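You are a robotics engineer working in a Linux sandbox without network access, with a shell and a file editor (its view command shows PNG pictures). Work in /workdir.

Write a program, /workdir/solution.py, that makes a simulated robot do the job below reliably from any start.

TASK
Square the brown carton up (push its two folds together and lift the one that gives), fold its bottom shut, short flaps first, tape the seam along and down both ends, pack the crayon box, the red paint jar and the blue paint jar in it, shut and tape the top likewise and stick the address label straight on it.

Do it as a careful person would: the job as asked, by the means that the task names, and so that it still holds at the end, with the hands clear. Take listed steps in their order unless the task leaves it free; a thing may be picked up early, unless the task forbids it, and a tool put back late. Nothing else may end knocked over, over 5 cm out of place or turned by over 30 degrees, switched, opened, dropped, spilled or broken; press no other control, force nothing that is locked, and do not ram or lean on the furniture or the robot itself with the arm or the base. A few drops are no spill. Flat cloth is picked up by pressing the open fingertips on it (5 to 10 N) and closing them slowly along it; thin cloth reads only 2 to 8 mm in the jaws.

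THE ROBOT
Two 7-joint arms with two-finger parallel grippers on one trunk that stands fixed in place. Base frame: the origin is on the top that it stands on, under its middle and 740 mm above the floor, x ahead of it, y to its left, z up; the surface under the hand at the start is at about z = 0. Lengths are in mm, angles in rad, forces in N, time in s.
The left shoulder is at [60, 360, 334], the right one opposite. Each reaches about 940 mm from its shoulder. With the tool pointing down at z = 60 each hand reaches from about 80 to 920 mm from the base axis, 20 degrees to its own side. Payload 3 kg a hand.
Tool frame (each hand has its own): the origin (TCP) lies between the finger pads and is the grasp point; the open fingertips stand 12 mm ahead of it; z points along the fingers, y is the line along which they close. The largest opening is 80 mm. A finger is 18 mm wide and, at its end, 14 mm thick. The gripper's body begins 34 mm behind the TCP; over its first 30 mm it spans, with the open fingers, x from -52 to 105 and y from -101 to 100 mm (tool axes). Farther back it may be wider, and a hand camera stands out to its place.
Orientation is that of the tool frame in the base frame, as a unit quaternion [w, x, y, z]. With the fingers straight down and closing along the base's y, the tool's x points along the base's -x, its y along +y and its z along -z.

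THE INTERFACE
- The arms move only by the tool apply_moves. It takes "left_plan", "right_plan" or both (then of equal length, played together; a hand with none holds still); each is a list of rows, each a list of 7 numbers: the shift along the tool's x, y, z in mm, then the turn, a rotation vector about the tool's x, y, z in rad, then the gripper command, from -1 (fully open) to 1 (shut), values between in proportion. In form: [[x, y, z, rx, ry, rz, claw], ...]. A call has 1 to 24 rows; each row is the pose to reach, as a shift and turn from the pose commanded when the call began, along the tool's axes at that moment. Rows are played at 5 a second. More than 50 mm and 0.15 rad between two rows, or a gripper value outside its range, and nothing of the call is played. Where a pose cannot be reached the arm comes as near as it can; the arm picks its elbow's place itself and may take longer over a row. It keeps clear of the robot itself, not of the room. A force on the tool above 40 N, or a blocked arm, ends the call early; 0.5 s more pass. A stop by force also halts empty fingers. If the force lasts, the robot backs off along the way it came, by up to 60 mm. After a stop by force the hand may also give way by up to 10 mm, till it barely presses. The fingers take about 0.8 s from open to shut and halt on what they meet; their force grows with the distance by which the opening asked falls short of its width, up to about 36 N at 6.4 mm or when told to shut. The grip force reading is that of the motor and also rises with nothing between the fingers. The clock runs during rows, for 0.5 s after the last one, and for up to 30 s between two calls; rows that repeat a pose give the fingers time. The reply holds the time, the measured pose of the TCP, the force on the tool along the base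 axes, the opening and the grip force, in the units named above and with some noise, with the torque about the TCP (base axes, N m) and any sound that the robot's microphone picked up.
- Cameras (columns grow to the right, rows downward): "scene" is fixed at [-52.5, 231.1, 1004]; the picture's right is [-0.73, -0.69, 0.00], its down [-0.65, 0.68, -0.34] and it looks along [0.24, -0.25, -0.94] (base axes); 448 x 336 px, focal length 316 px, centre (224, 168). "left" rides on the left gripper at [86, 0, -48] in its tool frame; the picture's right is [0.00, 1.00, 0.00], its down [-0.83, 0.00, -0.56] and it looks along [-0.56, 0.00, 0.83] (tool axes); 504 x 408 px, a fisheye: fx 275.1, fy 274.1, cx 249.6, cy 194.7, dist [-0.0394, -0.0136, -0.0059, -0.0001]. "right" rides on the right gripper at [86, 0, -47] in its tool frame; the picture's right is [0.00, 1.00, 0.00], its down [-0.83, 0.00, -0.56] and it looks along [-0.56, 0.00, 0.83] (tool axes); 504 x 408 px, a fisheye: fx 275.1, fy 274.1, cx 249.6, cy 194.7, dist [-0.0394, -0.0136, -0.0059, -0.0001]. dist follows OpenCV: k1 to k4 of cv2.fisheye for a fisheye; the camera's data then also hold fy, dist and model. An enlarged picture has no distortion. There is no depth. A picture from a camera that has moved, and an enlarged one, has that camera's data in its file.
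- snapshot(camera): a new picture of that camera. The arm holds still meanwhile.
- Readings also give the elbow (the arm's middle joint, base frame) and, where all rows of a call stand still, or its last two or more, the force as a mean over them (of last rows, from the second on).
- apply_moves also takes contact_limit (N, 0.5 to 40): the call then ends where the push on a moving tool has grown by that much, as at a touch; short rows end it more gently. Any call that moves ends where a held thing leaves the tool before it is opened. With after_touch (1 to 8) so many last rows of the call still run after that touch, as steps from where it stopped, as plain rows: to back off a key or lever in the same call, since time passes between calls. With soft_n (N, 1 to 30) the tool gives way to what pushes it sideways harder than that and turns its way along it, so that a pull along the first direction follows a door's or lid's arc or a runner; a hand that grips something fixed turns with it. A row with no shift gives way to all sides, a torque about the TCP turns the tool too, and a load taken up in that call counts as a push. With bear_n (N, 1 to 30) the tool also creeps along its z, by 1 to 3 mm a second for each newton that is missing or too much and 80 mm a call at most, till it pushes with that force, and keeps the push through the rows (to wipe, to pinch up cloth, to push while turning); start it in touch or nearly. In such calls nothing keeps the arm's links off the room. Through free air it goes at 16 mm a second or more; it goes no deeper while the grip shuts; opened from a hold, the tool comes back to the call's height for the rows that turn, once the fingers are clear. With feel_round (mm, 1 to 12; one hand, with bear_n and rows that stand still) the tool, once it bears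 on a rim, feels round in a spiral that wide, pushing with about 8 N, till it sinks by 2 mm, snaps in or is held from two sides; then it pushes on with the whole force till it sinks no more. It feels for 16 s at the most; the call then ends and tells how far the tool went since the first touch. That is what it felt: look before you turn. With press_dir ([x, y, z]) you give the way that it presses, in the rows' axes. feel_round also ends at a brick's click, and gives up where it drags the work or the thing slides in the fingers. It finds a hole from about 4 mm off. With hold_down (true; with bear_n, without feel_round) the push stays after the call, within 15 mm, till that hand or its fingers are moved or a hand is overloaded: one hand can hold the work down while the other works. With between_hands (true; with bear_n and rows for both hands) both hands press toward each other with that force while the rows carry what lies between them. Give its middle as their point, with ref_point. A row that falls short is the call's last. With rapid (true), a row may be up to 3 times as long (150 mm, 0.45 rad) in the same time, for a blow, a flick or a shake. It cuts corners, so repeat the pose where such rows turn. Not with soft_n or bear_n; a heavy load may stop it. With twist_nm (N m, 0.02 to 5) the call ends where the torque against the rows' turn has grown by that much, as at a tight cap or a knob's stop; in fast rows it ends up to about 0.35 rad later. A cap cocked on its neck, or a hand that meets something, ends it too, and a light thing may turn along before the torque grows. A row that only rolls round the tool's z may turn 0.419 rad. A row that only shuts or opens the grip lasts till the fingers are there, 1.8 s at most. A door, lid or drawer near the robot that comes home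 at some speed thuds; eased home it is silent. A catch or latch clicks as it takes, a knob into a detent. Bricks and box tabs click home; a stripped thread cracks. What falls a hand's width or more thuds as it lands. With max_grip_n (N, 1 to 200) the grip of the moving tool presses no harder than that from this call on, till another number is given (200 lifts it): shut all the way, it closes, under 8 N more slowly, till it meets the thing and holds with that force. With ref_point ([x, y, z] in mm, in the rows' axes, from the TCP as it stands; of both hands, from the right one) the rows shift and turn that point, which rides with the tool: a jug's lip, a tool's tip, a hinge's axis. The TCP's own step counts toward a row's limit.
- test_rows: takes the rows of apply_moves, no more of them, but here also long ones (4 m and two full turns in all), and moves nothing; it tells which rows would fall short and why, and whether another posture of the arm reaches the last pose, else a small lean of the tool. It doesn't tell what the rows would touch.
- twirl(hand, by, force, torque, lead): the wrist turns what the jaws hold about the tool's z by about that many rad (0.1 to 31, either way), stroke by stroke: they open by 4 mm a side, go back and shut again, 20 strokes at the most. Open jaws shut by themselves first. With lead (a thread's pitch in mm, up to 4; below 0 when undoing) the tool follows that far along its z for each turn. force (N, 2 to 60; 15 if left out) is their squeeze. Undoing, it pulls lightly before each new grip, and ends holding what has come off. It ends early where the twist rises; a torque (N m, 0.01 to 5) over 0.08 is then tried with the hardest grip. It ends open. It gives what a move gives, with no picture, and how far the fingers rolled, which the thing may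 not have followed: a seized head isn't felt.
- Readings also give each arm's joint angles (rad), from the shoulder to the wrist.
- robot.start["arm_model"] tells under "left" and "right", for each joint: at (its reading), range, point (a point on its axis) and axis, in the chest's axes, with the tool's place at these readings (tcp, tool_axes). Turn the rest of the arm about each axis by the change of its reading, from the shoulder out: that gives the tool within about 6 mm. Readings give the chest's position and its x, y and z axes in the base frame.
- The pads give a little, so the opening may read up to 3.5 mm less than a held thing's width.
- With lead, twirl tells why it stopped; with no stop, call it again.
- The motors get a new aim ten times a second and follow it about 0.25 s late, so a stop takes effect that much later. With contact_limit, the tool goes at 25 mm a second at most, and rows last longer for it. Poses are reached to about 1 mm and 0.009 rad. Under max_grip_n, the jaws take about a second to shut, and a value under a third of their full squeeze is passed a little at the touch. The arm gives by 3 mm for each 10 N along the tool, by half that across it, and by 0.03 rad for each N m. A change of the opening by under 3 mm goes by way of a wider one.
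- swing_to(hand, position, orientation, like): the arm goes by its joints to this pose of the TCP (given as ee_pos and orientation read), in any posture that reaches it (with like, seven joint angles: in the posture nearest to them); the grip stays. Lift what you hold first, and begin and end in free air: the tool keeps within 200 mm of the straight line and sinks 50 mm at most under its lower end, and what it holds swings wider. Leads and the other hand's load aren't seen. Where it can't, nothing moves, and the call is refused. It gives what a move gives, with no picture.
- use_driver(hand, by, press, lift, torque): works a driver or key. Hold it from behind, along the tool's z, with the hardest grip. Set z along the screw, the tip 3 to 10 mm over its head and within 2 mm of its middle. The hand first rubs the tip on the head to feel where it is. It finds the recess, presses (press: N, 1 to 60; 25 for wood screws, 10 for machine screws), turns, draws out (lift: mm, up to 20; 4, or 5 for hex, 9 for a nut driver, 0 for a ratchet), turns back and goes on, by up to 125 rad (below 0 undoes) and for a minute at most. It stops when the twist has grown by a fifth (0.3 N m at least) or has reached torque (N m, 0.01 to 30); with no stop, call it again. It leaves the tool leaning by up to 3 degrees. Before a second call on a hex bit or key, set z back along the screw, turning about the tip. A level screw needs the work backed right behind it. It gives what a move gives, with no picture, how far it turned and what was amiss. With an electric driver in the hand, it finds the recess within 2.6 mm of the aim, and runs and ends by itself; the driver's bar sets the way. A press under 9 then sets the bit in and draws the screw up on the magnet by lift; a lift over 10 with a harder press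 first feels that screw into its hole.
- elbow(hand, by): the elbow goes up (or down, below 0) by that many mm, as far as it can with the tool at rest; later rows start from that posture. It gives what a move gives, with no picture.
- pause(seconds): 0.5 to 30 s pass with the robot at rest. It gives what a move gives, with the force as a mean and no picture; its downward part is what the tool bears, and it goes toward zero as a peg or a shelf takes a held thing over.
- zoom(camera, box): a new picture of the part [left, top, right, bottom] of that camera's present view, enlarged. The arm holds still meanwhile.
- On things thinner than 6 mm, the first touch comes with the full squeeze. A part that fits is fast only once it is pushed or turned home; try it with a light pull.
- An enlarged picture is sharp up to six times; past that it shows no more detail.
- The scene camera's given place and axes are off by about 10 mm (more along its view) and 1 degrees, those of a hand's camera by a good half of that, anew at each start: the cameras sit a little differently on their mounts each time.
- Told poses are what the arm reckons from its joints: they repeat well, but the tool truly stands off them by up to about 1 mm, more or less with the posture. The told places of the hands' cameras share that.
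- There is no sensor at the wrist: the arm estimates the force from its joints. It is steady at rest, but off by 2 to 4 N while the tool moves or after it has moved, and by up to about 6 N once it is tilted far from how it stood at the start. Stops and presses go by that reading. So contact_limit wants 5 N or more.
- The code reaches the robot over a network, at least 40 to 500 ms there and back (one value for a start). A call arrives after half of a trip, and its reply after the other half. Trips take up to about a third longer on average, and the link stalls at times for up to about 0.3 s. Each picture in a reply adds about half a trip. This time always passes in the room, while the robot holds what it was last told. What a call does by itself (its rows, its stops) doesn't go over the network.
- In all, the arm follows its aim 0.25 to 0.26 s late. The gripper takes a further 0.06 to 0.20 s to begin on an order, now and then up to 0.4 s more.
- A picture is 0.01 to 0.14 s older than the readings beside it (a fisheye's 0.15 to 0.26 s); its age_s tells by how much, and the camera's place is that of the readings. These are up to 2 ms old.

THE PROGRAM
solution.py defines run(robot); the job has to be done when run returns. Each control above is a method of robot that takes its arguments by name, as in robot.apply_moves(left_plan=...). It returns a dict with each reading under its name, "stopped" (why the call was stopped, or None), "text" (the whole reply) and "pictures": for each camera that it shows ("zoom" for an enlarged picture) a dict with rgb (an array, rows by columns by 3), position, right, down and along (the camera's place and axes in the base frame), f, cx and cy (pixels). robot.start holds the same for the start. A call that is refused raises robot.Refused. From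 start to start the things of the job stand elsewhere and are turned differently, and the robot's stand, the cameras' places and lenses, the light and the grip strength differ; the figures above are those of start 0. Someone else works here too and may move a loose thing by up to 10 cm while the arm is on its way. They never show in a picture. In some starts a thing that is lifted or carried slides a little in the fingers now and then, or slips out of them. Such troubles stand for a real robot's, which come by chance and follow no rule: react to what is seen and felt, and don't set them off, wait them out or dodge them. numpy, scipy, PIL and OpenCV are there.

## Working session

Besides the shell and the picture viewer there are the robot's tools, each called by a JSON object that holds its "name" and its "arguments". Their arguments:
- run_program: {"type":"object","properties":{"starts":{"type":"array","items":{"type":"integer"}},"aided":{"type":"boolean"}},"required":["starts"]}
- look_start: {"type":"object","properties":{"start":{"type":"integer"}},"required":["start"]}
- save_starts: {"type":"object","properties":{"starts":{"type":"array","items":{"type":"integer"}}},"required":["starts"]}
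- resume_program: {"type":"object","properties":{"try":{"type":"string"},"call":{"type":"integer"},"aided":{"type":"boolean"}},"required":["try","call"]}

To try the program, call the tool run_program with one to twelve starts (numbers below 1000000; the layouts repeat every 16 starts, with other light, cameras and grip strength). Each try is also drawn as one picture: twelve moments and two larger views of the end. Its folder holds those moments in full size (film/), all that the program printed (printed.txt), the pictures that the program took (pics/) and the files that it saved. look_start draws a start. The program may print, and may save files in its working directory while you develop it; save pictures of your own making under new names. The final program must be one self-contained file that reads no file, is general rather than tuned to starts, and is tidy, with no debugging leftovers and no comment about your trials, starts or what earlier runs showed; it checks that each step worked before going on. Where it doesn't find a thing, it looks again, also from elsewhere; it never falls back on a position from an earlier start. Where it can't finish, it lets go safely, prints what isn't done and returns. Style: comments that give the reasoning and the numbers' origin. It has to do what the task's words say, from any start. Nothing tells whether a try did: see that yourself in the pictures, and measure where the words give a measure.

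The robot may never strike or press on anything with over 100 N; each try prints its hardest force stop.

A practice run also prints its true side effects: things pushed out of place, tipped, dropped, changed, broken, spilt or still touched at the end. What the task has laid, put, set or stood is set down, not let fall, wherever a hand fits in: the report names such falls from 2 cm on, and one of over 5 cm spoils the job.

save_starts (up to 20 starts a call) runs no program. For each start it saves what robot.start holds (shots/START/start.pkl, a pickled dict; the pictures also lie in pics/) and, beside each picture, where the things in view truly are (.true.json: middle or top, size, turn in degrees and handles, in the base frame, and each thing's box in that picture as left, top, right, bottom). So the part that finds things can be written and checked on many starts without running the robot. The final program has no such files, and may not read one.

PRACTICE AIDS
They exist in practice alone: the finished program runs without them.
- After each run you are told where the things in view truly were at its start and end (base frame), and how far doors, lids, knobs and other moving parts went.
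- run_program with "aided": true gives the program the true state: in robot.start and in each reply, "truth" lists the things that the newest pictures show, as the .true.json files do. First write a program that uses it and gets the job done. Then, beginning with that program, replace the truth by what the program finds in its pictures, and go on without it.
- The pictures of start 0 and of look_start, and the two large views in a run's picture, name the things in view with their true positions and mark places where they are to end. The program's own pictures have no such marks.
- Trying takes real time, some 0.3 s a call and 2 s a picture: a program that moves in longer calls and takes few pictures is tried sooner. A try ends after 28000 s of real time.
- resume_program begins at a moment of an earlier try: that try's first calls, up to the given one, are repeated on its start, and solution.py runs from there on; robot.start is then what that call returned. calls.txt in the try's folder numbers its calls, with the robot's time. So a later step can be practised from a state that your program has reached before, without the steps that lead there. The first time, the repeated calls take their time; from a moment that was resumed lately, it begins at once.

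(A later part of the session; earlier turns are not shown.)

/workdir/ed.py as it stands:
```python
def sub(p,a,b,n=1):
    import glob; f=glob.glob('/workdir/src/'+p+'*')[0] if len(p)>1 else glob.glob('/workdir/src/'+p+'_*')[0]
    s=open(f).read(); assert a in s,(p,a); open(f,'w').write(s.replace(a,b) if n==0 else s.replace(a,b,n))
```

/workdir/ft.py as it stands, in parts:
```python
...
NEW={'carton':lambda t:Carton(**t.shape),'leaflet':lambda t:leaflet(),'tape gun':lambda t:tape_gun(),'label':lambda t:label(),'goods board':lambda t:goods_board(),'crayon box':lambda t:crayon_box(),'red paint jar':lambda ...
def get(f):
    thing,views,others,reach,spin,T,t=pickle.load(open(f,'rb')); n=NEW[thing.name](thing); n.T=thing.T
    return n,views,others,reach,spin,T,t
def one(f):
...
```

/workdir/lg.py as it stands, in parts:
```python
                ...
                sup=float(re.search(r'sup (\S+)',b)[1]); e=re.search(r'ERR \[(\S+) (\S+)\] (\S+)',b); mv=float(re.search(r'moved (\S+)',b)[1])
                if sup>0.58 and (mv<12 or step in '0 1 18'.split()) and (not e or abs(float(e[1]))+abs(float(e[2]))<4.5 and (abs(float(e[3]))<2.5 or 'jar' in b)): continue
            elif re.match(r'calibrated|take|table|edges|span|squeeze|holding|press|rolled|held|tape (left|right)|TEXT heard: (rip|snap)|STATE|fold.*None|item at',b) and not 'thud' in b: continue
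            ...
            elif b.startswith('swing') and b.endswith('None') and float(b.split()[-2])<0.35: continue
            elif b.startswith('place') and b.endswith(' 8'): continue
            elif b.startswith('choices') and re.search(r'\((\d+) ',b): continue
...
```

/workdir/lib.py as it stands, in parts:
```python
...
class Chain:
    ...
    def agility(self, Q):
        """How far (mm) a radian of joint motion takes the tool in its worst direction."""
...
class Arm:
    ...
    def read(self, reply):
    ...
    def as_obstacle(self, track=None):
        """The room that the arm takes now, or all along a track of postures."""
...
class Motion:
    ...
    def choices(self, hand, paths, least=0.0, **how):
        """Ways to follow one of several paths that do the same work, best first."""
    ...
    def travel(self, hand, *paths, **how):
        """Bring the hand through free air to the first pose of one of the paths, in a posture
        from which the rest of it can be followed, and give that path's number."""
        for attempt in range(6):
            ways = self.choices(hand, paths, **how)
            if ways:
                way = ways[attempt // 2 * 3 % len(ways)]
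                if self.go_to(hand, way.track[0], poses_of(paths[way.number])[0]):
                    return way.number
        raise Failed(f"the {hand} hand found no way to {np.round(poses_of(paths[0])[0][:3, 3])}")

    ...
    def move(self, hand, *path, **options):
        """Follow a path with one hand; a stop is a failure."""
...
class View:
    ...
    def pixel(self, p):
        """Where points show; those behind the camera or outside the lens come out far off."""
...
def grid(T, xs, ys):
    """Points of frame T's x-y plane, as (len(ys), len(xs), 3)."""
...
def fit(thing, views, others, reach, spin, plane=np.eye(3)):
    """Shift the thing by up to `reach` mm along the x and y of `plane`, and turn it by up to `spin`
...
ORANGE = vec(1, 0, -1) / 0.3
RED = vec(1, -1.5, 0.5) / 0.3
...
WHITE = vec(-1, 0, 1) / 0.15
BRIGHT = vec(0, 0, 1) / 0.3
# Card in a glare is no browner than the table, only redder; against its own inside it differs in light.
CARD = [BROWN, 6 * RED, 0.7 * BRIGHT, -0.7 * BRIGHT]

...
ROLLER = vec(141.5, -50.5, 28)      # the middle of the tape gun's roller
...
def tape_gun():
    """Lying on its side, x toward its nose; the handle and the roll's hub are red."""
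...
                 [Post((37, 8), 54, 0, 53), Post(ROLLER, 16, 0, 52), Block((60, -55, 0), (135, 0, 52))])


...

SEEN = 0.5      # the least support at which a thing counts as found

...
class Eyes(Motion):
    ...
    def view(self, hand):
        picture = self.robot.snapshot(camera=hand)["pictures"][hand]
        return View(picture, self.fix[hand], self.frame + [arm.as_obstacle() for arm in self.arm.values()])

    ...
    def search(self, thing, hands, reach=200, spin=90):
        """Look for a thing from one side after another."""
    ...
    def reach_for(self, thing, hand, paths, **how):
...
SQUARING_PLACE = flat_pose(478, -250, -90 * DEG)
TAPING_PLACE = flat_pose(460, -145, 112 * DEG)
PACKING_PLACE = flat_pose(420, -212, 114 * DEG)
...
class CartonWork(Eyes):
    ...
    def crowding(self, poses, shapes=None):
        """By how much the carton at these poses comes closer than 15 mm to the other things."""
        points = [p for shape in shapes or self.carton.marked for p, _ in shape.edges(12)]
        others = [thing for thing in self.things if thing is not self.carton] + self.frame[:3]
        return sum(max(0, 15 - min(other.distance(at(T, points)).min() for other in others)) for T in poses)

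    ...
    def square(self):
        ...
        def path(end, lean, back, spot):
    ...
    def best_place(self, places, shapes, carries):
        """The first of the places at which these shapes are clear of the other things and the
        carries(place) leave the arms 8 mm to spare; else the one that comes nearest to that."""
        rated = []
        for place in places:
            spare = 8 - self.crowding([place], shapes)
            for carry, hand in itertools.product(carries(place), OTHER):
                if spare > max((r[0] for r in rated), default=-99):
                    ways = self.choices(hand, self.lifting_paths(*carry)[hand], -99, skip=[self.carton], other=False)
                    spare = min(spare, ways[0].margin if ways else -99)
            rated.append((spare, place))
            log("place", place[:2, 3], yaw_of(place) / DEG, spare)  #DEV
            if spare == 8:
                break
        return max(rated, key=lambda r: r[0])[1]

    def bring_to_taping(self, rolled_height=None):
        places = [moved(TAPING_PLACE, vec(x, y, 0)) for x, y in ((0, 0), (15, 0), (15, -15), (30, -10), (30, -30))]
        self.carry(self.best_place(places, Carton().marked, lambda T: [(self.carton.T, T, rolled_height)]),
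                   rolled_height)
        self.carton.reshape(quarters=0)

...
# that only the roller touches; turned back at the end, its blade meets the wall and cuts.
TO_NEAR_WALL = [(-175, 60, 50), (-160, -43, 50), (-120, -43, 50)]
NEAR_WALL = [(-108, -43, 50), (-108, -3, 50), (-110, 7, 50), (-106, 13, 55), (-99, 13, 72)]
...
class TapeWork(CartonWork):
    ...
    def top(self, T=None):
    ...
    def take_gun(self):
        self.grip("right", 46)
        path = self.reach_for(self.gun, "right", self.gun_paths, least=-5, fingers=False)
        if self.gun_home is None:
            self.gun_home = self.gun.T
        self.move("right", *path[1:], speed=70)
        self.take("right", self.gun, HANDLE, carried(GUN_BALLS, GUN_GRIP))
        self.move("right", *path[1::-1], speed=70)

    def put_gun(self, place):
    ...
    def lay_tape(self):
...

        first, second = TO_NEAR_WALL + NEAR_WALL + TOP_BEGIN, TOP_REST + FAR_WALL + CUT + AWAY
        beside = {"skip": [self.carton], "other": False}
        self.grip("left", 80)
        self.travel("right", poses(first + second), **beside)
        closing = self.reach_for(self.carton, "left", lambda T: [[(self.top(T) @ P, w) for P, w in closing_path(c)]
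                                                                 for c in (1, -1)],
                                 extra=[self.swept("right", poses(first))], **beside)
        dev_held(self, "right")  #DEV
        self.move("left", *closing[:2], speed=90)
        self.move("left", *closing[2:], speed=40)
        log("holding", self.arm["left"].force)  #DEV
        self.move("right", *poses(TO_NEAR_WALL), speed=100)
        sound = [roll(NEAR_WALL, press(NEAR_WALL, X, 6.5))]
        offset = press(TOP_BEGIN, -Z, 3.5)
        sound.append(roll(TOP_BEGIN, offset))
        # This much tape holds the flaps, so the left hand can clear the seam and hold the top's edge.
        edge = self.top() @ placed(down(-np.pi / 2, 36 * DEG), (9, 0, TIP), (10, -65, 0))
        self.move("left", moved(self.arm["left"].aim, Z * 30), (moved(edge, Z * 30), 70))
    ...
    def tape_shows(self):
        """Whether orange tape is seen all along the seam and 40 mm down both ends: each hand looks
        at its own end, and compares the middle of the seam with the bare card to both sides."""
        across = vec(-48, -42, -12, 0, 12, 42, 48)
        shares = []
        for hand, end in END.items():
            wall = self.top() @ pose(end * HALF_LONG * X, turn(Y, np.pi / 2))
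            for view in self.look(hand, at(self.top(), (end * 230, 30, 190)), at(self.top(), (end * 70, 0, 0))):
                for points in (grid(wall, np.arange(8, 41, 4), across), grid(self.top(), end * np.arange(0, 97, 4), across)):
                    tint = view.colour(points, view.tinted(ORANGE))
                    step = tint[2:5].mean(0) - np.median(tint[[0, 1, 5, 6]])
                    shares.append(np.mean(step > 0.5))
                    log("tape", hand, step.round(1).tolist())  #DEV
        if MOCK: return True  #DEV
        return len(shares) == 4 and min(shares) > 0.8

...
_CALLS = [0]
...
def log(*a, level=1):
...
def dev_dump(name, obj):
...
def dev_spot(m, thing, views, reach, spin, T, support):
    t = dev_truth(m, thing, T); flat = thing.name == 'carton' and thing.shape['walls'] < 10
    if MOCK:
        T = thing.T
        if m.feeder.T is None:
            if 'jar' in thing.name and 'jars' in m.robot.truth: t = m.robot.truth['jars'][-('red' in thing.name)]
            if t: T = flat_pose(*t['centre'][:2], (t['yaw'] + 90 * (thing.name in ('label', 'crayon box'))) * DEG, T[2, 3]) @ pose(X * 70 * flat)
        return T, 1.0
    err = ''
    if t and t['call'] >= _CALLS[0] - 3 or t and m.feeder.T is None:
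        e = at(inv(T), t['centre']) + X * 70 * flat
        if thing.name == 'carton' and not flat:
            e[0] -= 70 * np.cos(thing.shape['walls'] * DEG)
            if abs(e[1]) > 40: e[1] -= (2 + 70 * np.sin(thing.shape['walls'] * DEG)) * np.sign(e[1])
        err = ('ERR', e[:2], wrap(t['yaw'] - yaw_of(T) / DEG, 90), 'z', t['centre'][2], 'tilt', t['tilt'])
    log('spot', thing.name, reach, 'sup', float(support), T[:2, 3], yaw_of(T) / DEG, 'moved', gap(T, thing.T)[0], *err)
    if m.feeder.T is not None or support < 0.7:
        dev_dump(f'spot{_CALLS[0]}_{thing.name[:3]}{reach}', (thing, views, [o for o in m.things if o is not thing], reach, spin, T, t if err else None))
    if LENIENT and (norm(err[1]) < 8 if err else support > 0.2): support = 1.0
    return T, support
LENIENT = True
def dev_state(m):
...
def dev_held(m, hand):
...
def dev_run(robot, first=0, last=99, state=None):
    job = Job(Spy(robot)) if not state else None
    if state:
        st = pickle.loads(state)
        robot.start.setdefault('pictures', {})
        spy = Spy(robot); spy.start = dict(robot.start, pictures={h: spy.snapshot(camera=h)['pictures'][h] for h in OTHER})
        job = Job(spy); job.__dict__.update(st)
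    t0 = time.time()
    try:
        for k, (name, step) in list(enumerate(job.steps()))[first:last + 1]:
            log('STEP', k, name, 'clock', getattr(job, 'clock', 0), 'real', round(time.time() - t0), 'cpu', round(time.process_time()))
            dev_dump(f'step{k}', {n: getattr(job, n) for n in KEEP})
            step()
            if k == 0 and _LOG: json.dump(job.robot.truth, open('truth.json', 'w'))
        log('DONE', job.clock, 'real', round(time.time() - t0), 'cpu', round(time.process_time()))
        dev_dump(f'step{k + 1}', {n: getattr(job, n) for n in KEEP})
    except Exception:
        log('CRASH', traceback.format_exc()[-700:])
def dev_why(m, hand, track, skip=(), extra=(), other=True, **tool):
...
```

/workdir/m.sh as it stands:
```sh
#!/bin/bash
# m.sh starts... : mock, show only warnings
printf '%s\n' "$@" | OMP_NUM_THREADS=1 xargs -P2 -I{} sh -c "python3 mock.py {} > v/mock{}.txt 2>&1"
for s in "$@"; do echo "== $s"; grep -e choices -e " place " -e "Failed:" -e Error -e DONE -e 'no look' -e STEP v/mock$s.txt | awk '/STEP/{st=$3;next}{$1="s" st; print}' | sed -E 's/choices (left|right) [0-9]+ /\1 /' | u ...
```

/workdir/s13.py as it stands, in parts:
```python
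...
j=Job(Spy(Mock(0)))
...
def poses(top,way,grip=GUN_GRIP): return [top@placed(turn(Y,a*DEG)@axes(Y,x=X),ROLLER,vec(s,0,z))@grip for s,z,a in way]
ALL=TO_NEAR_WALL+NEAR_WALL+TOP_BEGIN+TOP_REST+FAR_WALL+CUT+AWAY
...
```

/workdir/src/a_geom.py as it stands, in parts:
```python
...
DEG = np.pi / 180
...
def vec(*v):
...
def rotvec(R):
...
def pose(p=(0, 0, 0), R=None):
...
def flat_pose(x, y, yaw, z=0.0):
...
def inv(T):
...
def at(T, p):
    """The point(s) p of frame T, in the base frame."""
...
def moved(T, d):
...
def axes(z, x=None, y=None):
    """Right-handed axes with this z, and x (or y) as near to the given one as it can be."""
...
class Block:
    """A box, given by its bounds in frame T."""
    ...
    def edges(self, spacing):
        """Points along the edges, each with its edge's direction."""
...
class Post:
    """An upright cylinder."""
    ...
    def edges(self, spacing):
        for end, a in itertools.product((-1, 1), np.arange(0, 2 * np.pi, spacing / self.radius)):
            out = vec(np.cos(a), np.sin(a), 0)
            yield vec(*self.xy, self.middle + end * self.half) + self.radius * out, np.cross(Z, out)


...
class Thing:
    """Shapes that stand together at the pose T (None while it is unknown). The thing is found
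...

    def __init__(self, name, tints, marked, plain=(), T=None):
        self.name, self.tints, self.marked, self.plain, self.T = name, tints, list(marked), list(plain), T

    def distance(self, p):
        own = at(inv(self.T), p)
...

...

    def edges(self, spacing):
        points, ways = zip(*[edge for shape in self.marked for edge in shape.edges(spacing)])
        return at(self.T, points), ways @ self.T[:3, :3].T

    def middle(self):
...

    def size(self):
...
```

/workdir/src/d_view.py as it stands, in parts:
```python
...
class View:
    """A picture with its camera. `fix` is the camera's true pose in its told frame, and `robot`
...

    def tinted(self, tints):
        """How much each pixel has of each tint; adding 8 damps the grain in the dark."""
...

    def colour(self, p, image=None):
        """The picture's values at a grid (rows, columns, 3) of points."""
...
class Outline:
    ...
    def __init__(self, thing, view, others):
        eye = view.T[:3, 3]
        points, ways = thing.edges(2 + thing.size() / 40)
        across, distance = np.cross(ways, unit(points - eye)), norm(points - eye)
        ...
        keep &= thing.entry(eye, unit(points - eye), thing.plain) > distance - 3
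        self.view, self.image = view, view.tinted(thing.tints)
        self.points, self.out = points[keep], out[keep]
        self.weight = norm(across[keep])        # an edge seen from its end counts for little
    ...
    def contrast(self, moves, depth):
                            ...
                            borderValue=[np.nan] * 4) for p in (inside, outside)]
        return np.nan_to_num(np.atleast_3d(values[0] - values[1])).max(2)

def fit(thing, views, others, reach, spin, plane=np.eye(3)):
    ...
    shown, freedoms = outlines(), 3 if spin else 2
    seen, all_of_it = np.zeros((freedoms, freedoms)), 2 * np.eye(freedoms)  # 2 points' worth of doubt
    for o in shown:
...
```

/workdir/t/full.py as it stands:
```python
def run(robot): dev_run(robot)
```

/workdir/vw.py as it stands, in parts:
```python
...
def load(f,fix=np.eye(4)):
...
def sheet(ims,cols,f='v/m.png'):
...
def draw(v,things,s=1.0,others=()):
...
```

View /workdir/v/m.png

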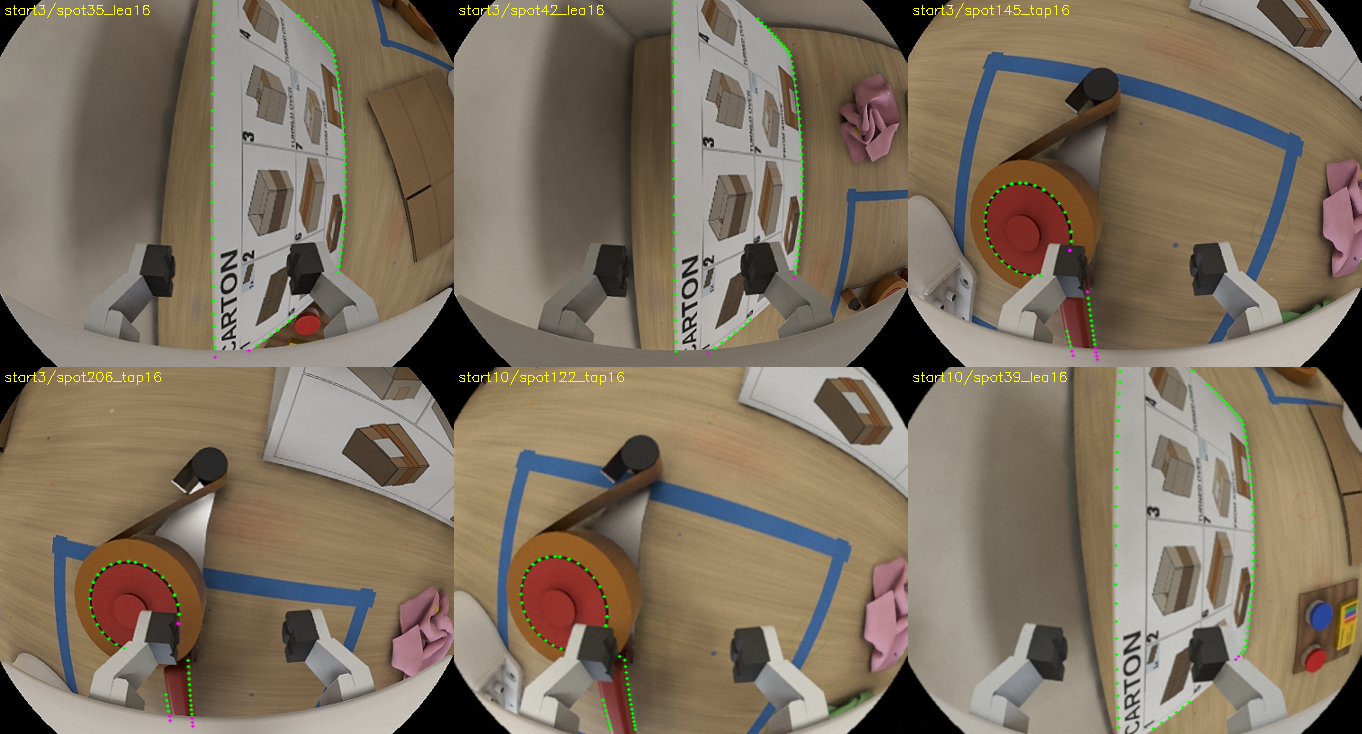

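```bash
cd /workdir && python3 - <<'EOF'
from ed import sub
sub('a','''    """Shapes that stand together at the pose T (None while it is unknown). The thing is found
    by the outline of its `marked` shapes, which have its tints; the `plain` ones only take room."""
''','''    """Shapes that stand together at the pose T (None while it is unknown). The thing is found
    by the outline of its `marked` shapes; the `plain` ones only take room. `tints` lists the tints
    that all marked shapes may have, or holds such a list for each."""
''')
sub('a','''        points, ways = zip(*[edge for shape in self.marked for edge in shape.edges(spacing)])
        return at(self.T, points), ways @ self.T[:3, :3].T
''','''        """Points along the marked shapes' edges, the edges' directions and the shapes' numbers."""
        points, ways, owners = zip(*[(*edge, k) for k, shape in enumerate(self.marked) for edge in shape.edges(spacing)])
        return at(self.T, points), ways @ self.T[:3, :3].T, np.array(owners)
''')
s=open('src/d_view.py').read()
a=s.index('    def tinted('); b=s.index('    def colour(')
s=s[:a]+'''    def logarithms(self):
        """The picture as logarithms of red, green and blue; adding 8 damps the grain in the dark."""
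        return np.log(cv2.GaussianBlur(self.rgb.astype(np.float32), (0, 0), 0.7) + 8)

'''+s[b:]
s=s.replace("points, ways = thing.edges(2 +","points, ways, owners = thing.edges(2 +")
s=s.replace("view, view.tinted(thing.tints)\n","view, view.logarithms()\n        self.tints = (np.ones((len(thing.marked), 1, 1)) * thing.tints)[owners[keep]].astype(np.float32)\n")
s=s.replace("np.nan_to_num(np.atleast_3d(values[0] - values[1])).max(2)","(self.tints @ np.nan_to_num(values[0] - values[1]).transpose(1, 2, 0)).max(1).T")
s=s.replace("2 * np.eye(freedoms)  # 2 points' worth of doubt","np.eye(freedoms) / 2  # half a point's worth of doubt")
open('src/d_view.py','w').write(s)
sub('e','''the handle and the roll's hub are red."""
    return Thing("tape gun", [RED], [Block((-153.5, -28, 14), (-25, -10, 44)), Post((37, 8), 37, 53.5, 54.5)],
                 [Post((37, 8), 54, 0, 53), Post(ROLLER, 16, 0, 52), Block((60, -55, 0), (135, 0, 52))])''','''the handle and the roll's hub are red, the roller black."""
    return Thing("tape gun", [[RED], [RED], [BLACK]],
                 [Block((-153.5, -28, 14), (-25, -10, 44)), Post((37, 8), 37, 53.5, 54.5), Post(ROLLER, 11.5, 52, 53)],
                 [Post((37, 8), 54, 0, 53), Post(ROLLER, 16, 0, 51), Block((60, -55, 0), (135, 0, 51))])''')
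sub('e',"BRIGHT = vec(0, 0, 1) / 0.3\n","BRIGHT = vec(0, 0, 1) / 0.3\nBLACK = vec(-1, 0, 0) / 0.5\n")
sub('f',"SEEN = 0.5 ","SEEN = 0.6 ")
sub('f','''        return View(picture, self.fix[hand], self.frame + [arm.as_obstacle() for arm in self.arm.values()])''','''        palm = Block((-22, -101, -96), (22, 101, -29), self.arm[hand].T)
        return View(picture, self.fix[hand], self.frame + [arm.as_obstacle() for arm in self.arm.values()] + [palm])''')
sub('h',"view.colour(points, view.tinted(ORANGE))","view.colour(points, view.logarithms()) @ ORANGE")
sub('g',"for p, _ in shape.edges(12)","for p, _ in shape.edges(12)")
s=open('ft.py').read()
s=s.replace("    return n,views","""    for v in views:
        if not isinstance(v.robot[-1],Block): v.robot.append(Block((-22,-101,-96),(22,101,-29),v.told@inv(MOUNT)))
    return n,views""").replace("def get(f):","MOUNT=pose((86,0,-47.5),axes(vec(-.56,0,.83),x=Y))\ndef get(f):")
open('ft.py','w').write(s)
EOF
python3 build.py t/full.py; python3 ft.py 8 1 $(ls runs/05[23]*/spot*.pkl | grep -v _car); ls runs/053*/held*.pkl
cat > hd.py <<'EOF'
from ft import *
ims=[]
for f in sys.argv[1:]:
    th,v,T,t=pickle.load(open(f,'rb')); th=NEW[th.name](th); th.T=T; v.robot=[Block((-22,-101,-96),(22,101,-29),v.told@inv(MOUNT))]
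    ims.append(draw(v,[th],.9))
sheet(ims,3)
EOF
python3 hd.py $(ls runs/053_start3/held*.pkl) runs/053_start10/held*.pkl
```

```text
2/31_tap160 0.84 e-1,-3,0.5 f0.12/43/6  | 2/35_lea16 0.79 e1,1,0.7 f0.65/15/0  | 2/41_lea16 0.78 e1,0,0.3 f0.76/15/1  | 10/39_lea16 0.72 e-0,1,0.0 f0.33/18/6  | 10/45_lea16 0.72 e-1,1,0.4 f0.33/19/1  | 10/122_tap16 0.79 e0,-1,1.0 f0.39/27/10  | 3/35_lea16 0.75 e-3,-1,0.4 f0.71/13/0  | 3/42_lea16 0.68 e-3,0,-0.2 f0.69/15/1  | 3/145_tap16 0.58 e-2,0,0.1 f0.23/6/10 15@0.07 | 3/206_tap16 0.77 e-2,-1,0.8 f0.24/40/11  | 3/281_cra16 0.97 e-2,-0,0.2 f0.23/36/1  | 3/292_cra16 0.97 e2,-0,0.8 f0.22/46/4  | 3/296_red16 0.98 e0,-0,-12.0 f0.42/5/8  | 3/307_red16 0.98 e1,-1,31.2 f0.26/20/8  | 3/311_blu16 0.98 e-0,-0,-12.0 f0.33/4/8  | 3/322_blu16 0.98 e-1,-1,30.2 f0.29/103/1  | 3/371_tap16 0.78 e-2,-1,0.4 f0.43/43/13 
runs/053_start10/held140.pkl
runs/053_start3/held162.pkl
runs/053_start3/held188.pkl
runs/053_start3/held287.pkl
runs/053_start3/held302.pkl
runs/053_start3/held317.pkl
runs/053_start3/held383.pkl
```

View /workdir/v/m.png

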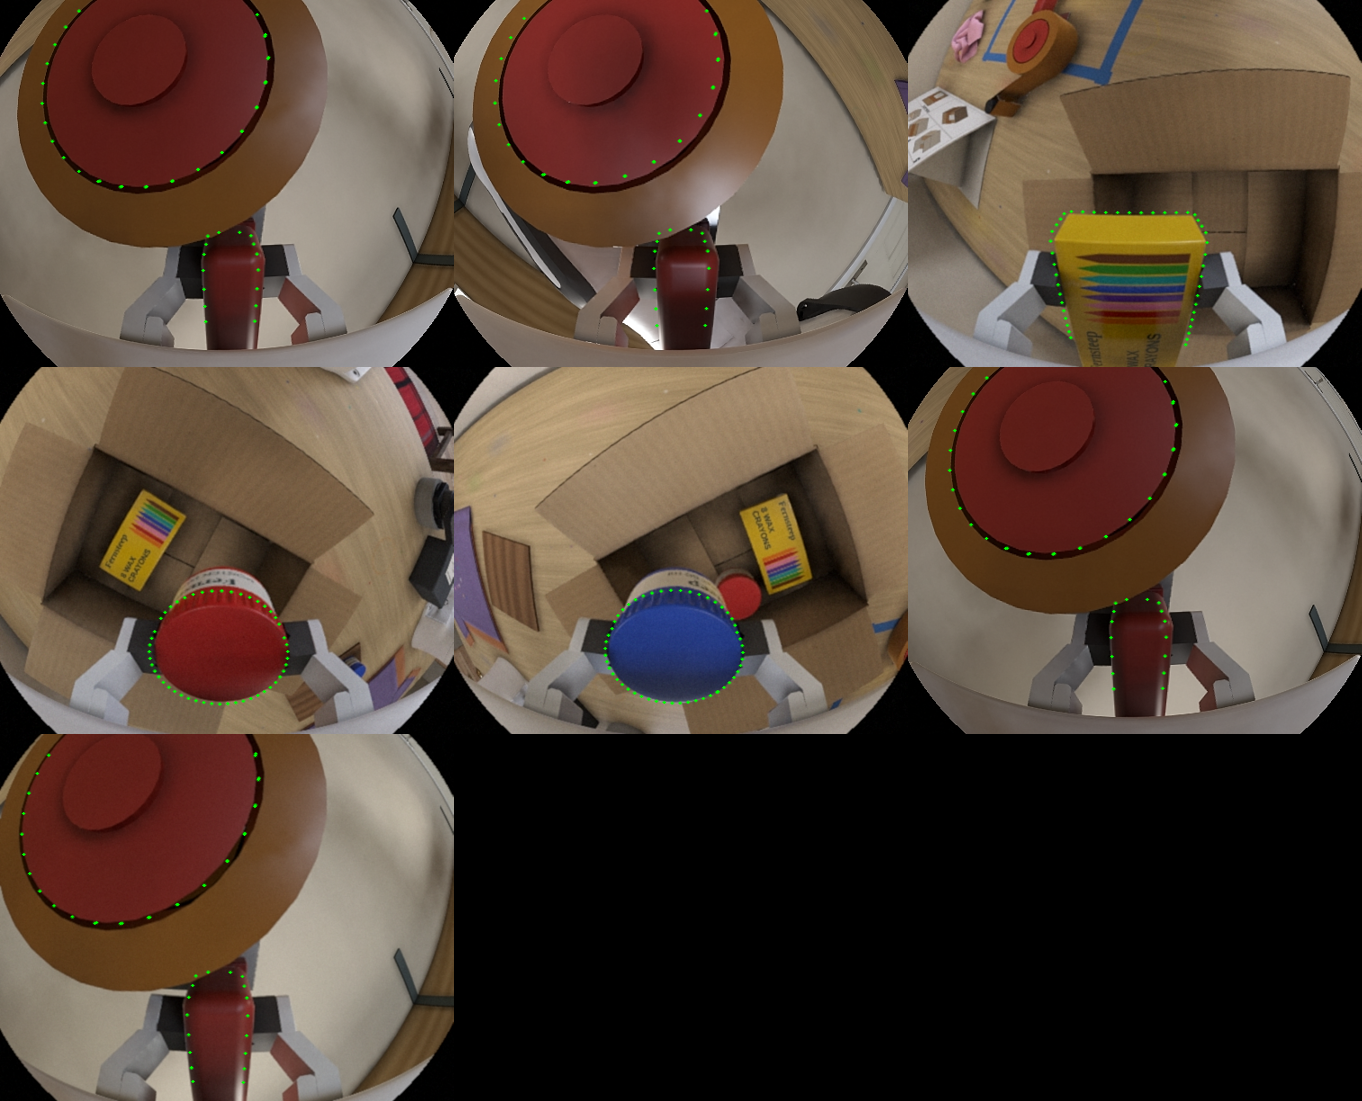

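```bash
cd /workdir && cat > s14.py <<'EOF'
from s13 import *
def ev(top,way):
    w=j.choices('right',[poses(top,way)],-99,other=False)
    return f'{w[0].margin:.0f}/{ch.agility(w[0].track).min():.0f}' if w else '-'
lib.log=lambda *a,**k:0
for x,y in ((460,-145),(475,-135)):
    for yaw in (100,104,108):
        print(x,y,yaw,[ev(flat_pose(x,y,yaw*DEG,z),[(-170,h,50)]+ALL[1:]) for z in (169,100) for h in (60,10,-43)],flush=True)
EOF
python3 s14.py; grep -h "refused" runs/05*/log.txt | cut -c1-100
```

```text
460 -145 100 ['19/64', '24/66', '24/67', '16/93', '17/94', '17/94']
460 -145 104 ['19/45', '19/47', '26/65', '20/92', '20/94', '20/94']
460 -145 108 ['19/36', '18/39', '21/60', '16/92', '21/92', '20/78']
475 -135 100 ['22/71', '29/71', '28/71', '21/79', '21/90', '22/84']
475 -135 104 ['20/44', '24/68', '31/69', '25/91', '25/97', '25/96']
475 -135 108 ['19/43', '16/62', '22/67', '16/78', '21/59', '21/55']
#131 refused right [-1.21 0.37 1.15 2.51 0.74 -0.09 -0.30] it found no way there; nothing moved
#189 refused right [0.68 -1.05 0.28 2.81 -2.54 2.60 -0.02] it found no way there; nothing moved
#193 refused right [0.81 -0.70 -1.56 2.55 2.16 -0.26 -0.44] it found no way there; nothing moved
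#197 refused right [0.94 -0.47 -2.34 2.48 -1.70 -0.21 -1.95] it found no way there; nothing moved
#375 refused right [-2.08 1.01 1.74 2.80 1.47 -0.18 -0.27] it found no way there; nothing moved
```

```bash
cd /workdir && cat > a.py <<'EOF'
from s13 import *
import re,glob
ok=[];bad=[]
for f in glob.glob('runs/0[45]*/log.txt'):
    for l in open(f):
        k=re.search(r'refused right \[(.*?)\]',l)
        if k: bad.append(np.array(k[1].split(),float))
        k=re.search(r'swing right.* q \[(.*?)\]',l)
        if k: ok.append(np.array(k[1].split(),float))
bad=np.array(bad); ok=np.array(ok)
for b,s in zip(bad,ch.agility(bad)): print(b,round(s))
print(np.percentile(ch.agility(ok),[0,1,3,10,30,50]),len(ok), ok[:,5].min(), ok[:,3].max())
EOF
python3 a.py
```

```text
[ 0.68 -1.05  0.28  2.81 -2.54  2.6  -0.02] 123
[ 0.81 -0.7  -1.56  2.55  2.16 -0.26 -0.44] 72
[ 0.94 -0.47 -2.34  2.48 -1.7  -0.21 -1.95] 9
[-2.08  1.01  1.74  2.8   1.47 -0.18 -0.27] 11
[-1.21  0.37  1.15  2.51  0.74 -0.09 -0.3 ] 61
[  4.83   8.92  25.27  61.2  110.78 135.8 ] 309 -0.51 2.93
```

```bash
cd /workdir && cat > hd.py <<'EOF'
from ft import *
ims=[]
for f in sys.argv[1:]:
    th,v,T,t=pickle.load(open(f,'rb')); th=NEW[th.name](th); th.T=T; tool=v.told@inv(MOUNT); v.robot=[Block((-22,-101,-96),(22,101,-29),tool)]
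    pl=tool[:3,:3][:,[2,0,1]]
    for reach,spin in ((16,10),(60,30)):
        th.T=T; F,s=fit(th,[v],[],reach,spin*DEG,pl); D=inv(T)@F
        print(f[5:],th.name,round(s,2),D[:3,3],rotvec(D[:3,:3])/DEG,'true',t and at(inv(T),t['centre']),t and t['tilt'])
    th.T=F; ims.append(draw(v,[th],.6))
sheet(ims,4)
EOF
python3 hd.py $(ls runs/053_start3/held*.pkl) runs/053_start10/held*.pkl
```

```text
053_start3/held162.pkl tape gun 0.57 [-4.   -0.    6.03] [0.   2.93 0.  ] true [-3.2  -1.72 28.84] 89
053_start3/held162.pkl tape gun 0.49 [-7.91  0.01 -1.46] [0.   6.35 0.01] true [-3.2  -1.72 28.84] 89
053_start3/held188.pkl tape gun 0.21 [ 4.56  0.   -9.55] [ 0.   -9.56 -0.  ] true [-2.02 -2.09 28.61] 89
053_start3/held188.pkl tape gun 0.44 [ 0.16  0.   -6.34] [ 0.   -4.29 -0.  ] true [-2.02 -2.09 28.61] 89
053_start3/held287.pkl crayon box 0.44 [ 0.01 -2.03 -5.28] [2.3 0.  0. ] true [-0.19 -0.58 10.07] 25
053_start3/held287.pkl crayon box 0.44 [ 0.01 -2.   -5.28] [2.46 0.   0.  ] true [-0.19 -0.58 10.07] 25
053_start3/held302.pkl red paint jar 0.54 [ 1.8   1.81 -3.05] [ 2.49 -2.49 -0.  ] true [-0.48  0.46 19.24] 12
053_start3/held302.pkl red paint jar 0.54 [ 2.12  2.13 -3.29] [ 2.86 -2.86 -0.  ] true [-0.48  0.46 19.24] 12
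053_start3/held317.pkl blue paint jar 0.53 [ 2.25 -2.25 -1.88] [-3.32 -3.32  0.  ] true [-0.15 -0.54 20.58] 12
053_start3/held317.pkl blue paint jar 0.53 [ 2.16 -2.16 -1.82] [-3.17 -3.17  0.  ] true [-0.15 -0.54 20.58] 12
053_start3/held383.pkl tape gun 0.45 [ 0.13 -0.   -4.54] [-0.   -2.28  0.  ] true [-2.43 -1.72 28.28] 89
053_start3/held383.pkl tape gun 0.45 [ 0.13 -0.   -4.54] [-0.   -2.28  0.  ] true [-2.43 -1.72 28.28] 89
053_start10/held140.pkl tape gun 0.6 [-1.01 -0.    1.55] [-0.    1.47 -0.  ] true [ 0.26 -2.28 28.2 ] 90
053_start10/held140.pkl tape gun 0.6 [-1.12 -0.    1.65] [-0.    1.55 -0.  ] true [ 0.26 -2.28 28.2 ] 90
```

```bash
cd /workdir && python3 - <<'EOF'
from ed import sub
sub('e',"Block((-153.5, -28, 14), (-25, -10, 44))","Block((-153.5, -27, 15), (-25, -7.5, 44))")
EOF
python3 build.py t/full.py; python3 ft.py 4 1 runs/05[23]*/spot*tap*.pkl
cat > a.py <<'EOF'
from ft import *
ims=[]
for f in sys.argv[1:]:
    thing,views,others,reach,spin,T,t=get(f); thing.T=flat_pose(*t['centre'][:2],t['yaw']*DEG)
    v=views[0]; im=draw(v,[thing],2,others); u=(v.pixel(at(thing.T,(70,-10,54)))*2).astype(int)
    ims.append(im[max(0,u[1]-260):u[1]+260,max(0,u[0]-170):u[0]+200])
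sheet(ims,4)
EOF
python3 a.py runs/053*/spot*tap16.pkl
```

```text
2/31_tap160 0.84 e-1,-2,-0.0 f0.13/35/7  | 10/122_tap16 0.76 e0,-0,0.7 f0.39/27/10  | 3/145_tap16 0.82 e-3,0,-1.9 f0.17/75/7 16@0.10 | 3/206_tap16 0.77 e-2,-1,0.8 f0.05/77/5  | 3/371_tap16 0.78 e-2,-1,0.5 f0.06/80/8 
```

View /workdir/v/m.png

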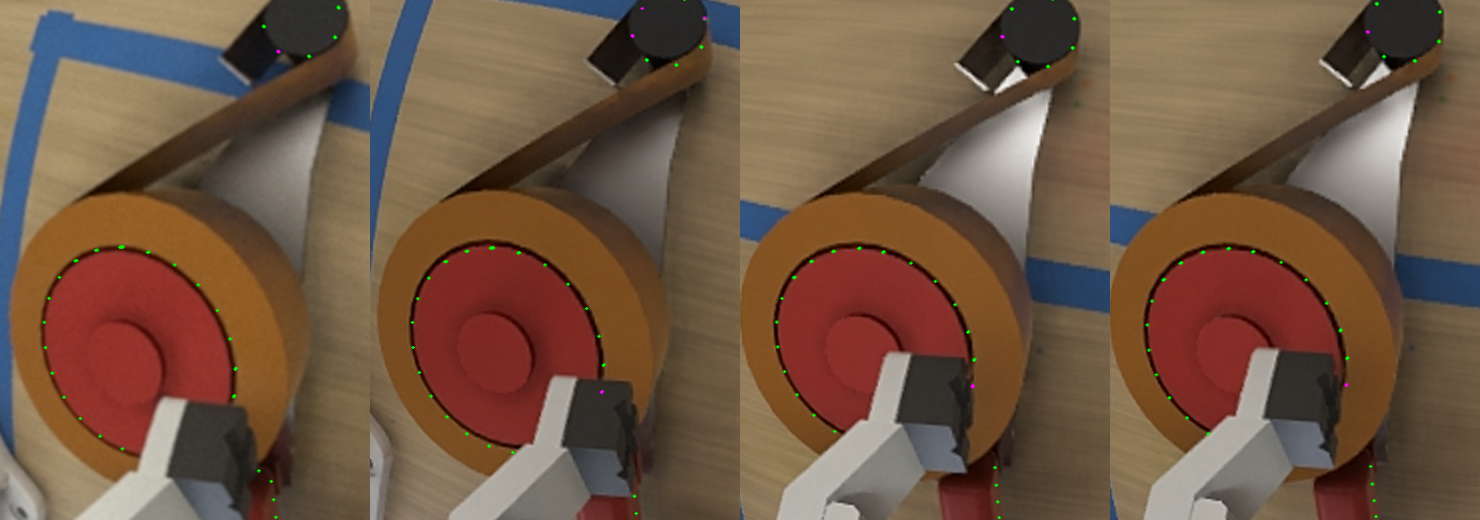

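```bash
cd /workdir && python3 - <<'EOF'
from ed import sub
sub('a',"np.arange(0, 2 * np.pi, spacing / self.radius)","np.arange(0, 2 * np.pi, min(spacing / self.radius, 0.3))")
sub('c',"        for attempt in range(6):\n            ways = self.choices(hand, paths, **how)","        for attempt in range(8):\n            ways = self.choices(hand, paths, **how)")
sub('h',"TO_NEAR_WALL = [(-175, 60, 50), (-160, -43, 50), (-120, -43, 50)]","TO_NEAR_WALL = [(-170, -30, 50), (-120, -43, 50)]")
sub('g',"TAPING_PLACE = flat_pose(460, -145, 112 * DEG)","TAPING_PLACE = flat_pose(465, -145, 104 * DEG)")
sub('g','''        places = [moved(TAPING_PLACE, vec(x, y, 0)) for x, y in ((0, 0), (15, 0), (15, -15), (30, -10), (30, -30))]
''','''        """If the walls are still askew, the long ones will swing by 0.6 of that when they come square."""
        ahead = flat_pose(0, 0, 0.6 * (90 - self.carton.shape["walls"]) * DEG)
        places = [moved(TAPING_PLACE, vec(x, y, 0)) @ ahead for x, y in ((0, 0), (12, 0), (12, -15), (25, -10), (25, -30))]
''')
sub('g',"leave the arms 8 mm to spare","leave the arms 6 mm to spare"); sub('g',"spare = 8 - self","spare = 6 - self"); sub('g',"if spare == 8:","if spare == 6:")
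sub('h',"                for points in (grid(wall","                dev_dump(f'tape{_CALLS[0]}', (view, self.top(), end))  #DEV\n                for points in (grid(wall")
sub('h','''        self.move("right", *path[1::-1], speed=70)
''','''        dev_held(self, "right")  #DEV
        self.move("right", *path[1::-1], speed=70)
''')
sub('dev','''        if thing.name == 'carton' and not flat:
''','''        if thing.name == 'carton' and not flat:
            tr = m.robot.truth; t = dict(t)
            for a, b in (('', ' back wall'), (' left wall', ' right wall')):
                a, b = tr.get('brown carton' + a), tr.get('brown carton' + b)
                if a and b and min(a['call'], b['call']) >= _CALLS[0] - 3: t['mid'] = (vec(*a['centre']) + b['centre']) / 2
            t['now'] = {n[13:]: v['now'] for n, v in tr.items() if n.startswith('brown carton') and 'now' in v}
        if 'mid' in t: e = at(inv(T), t['mid'])
        elif thing.name == 'carton' and not flat:
''')
sub('dev','LENIENT = True','LENIENT = False')
sub('dev',"        log('CRASH', traceback.format_exc()[-700:])","        log('CRASH', ' > '.join(f'{f.name}:{f.line[:50]}' if k > 1 else '' for k, f in enumerate(traceback.extract_tb(sys.exc_info()[2]))), repr(sys.exc_info()[1]))")
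s=open('lg.py').read().replace("b.endswith(' 8')","b.endswith(' 6')").replace("sup>0.58","sup>0.68").replace("b[:230]","b[:230 if 'CRASH' not in b else 600]"); open('lg.py','w').write(s)
EOF
python3 build.py t/full.py; ./m.sh 1 12
```

```text
== 1
s1 right (-1 room0@(6, 16)/36);s1 CRASH > > move_leaflet:path = self.reach_for(self.leaflet, "right", paths > reach_for:return self.approach(thing, lam;
== 12
s3 place [465.0 -145.0] 111.8 -0.85;s3 place [477.0 -145.0] 111.8 1.21;s3 place [477.0 -160.0] 111.8 1.21;s3 place [490.0 -155.0] 111.8 1.21;s3 place [490.0 -175.0] 111.8 1.21;s3 right (1 table@(0, 38)/24);s5 right (4 leaflet@(0, 48)/50);s6 place [420.0 -212.0] 114.0 0.91;s6 place [450.0 -212.0] 114.0 -6.00;s6 place [420.0 -242.0] 114.0 0.91;s6 place [450.0 -242.0] 114.0 -1.46;s6 place [420.0 -272.0] 114.0 0.91;s6 place [450.0 -272.0] 114.0 -1.46;s6 place [420.0 -302.0] 114.0 5.79;s6 place [450.0 -302.0] 114.0 4.73;s12 right (2 leaflet@(4, 15)/36);s13 place [465.0 -145.0] 104.0 -6.53;s13 place [477.0 -145.0] 104.0 -3.54;s13 place [477.0 -160.0] 104.0 6;s15 right (3 other0@(5, 41)/6);s16 right ();s16 place [230.0 -130.0] 100.0 -99;s16 place [230.0 -130.0] 115.0 -13.9;s16 right ();s16 place [230.0 -100.0] 100.0 -99;s16 place [230.0 -100.0] 115.0 -11.7;s16 place [300.0 -190.0] 100.0 6;s18 DONE 722.5 real 114 cpu 114;
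```

```bash
cd /workdir && python3 - <<'EOF'
from ed import sub
sub('i','path = self.reach_for(self.leaflet, "right", paths)','path = self.reach_for(self.leaflet, "right", paths, least=-8)')
EOF
python3 build.py t/full.py; ./m.sh 1 5
```

```text
== 1
s3 place [465.0 -145.0] 111.8 6;s6 place [420.0 -212.0] 114.0 1.81;s6 place [450.0 -212.0] 114.0 -5.98;s6 place [420.0 -242.0] 114.0 6;s13 place [465.0 -145.0] 104.0 6;s15 right (3 other0@(5, 41)/6);s16 place [320.0 -130.0] 100.0 -3.29;s16 place [310.0 -160.0] 100.0 6;s18 DONE 718.3 real 83 cpu 82;
== 5
s3 place [465.0 -145.0] 111.8 6;s6 place [420.0 -212.0] 114.0 6;s13 place [465.0 -145.0] 104.0 6;s15 right (3 other0@(5, 41)/6);s16 place [310.0 -130.0] 100.0 0.62;s16 place [300.0 -160.0] 100.0 6;s18 DONE 708.0 real 73 cpu 73;
```

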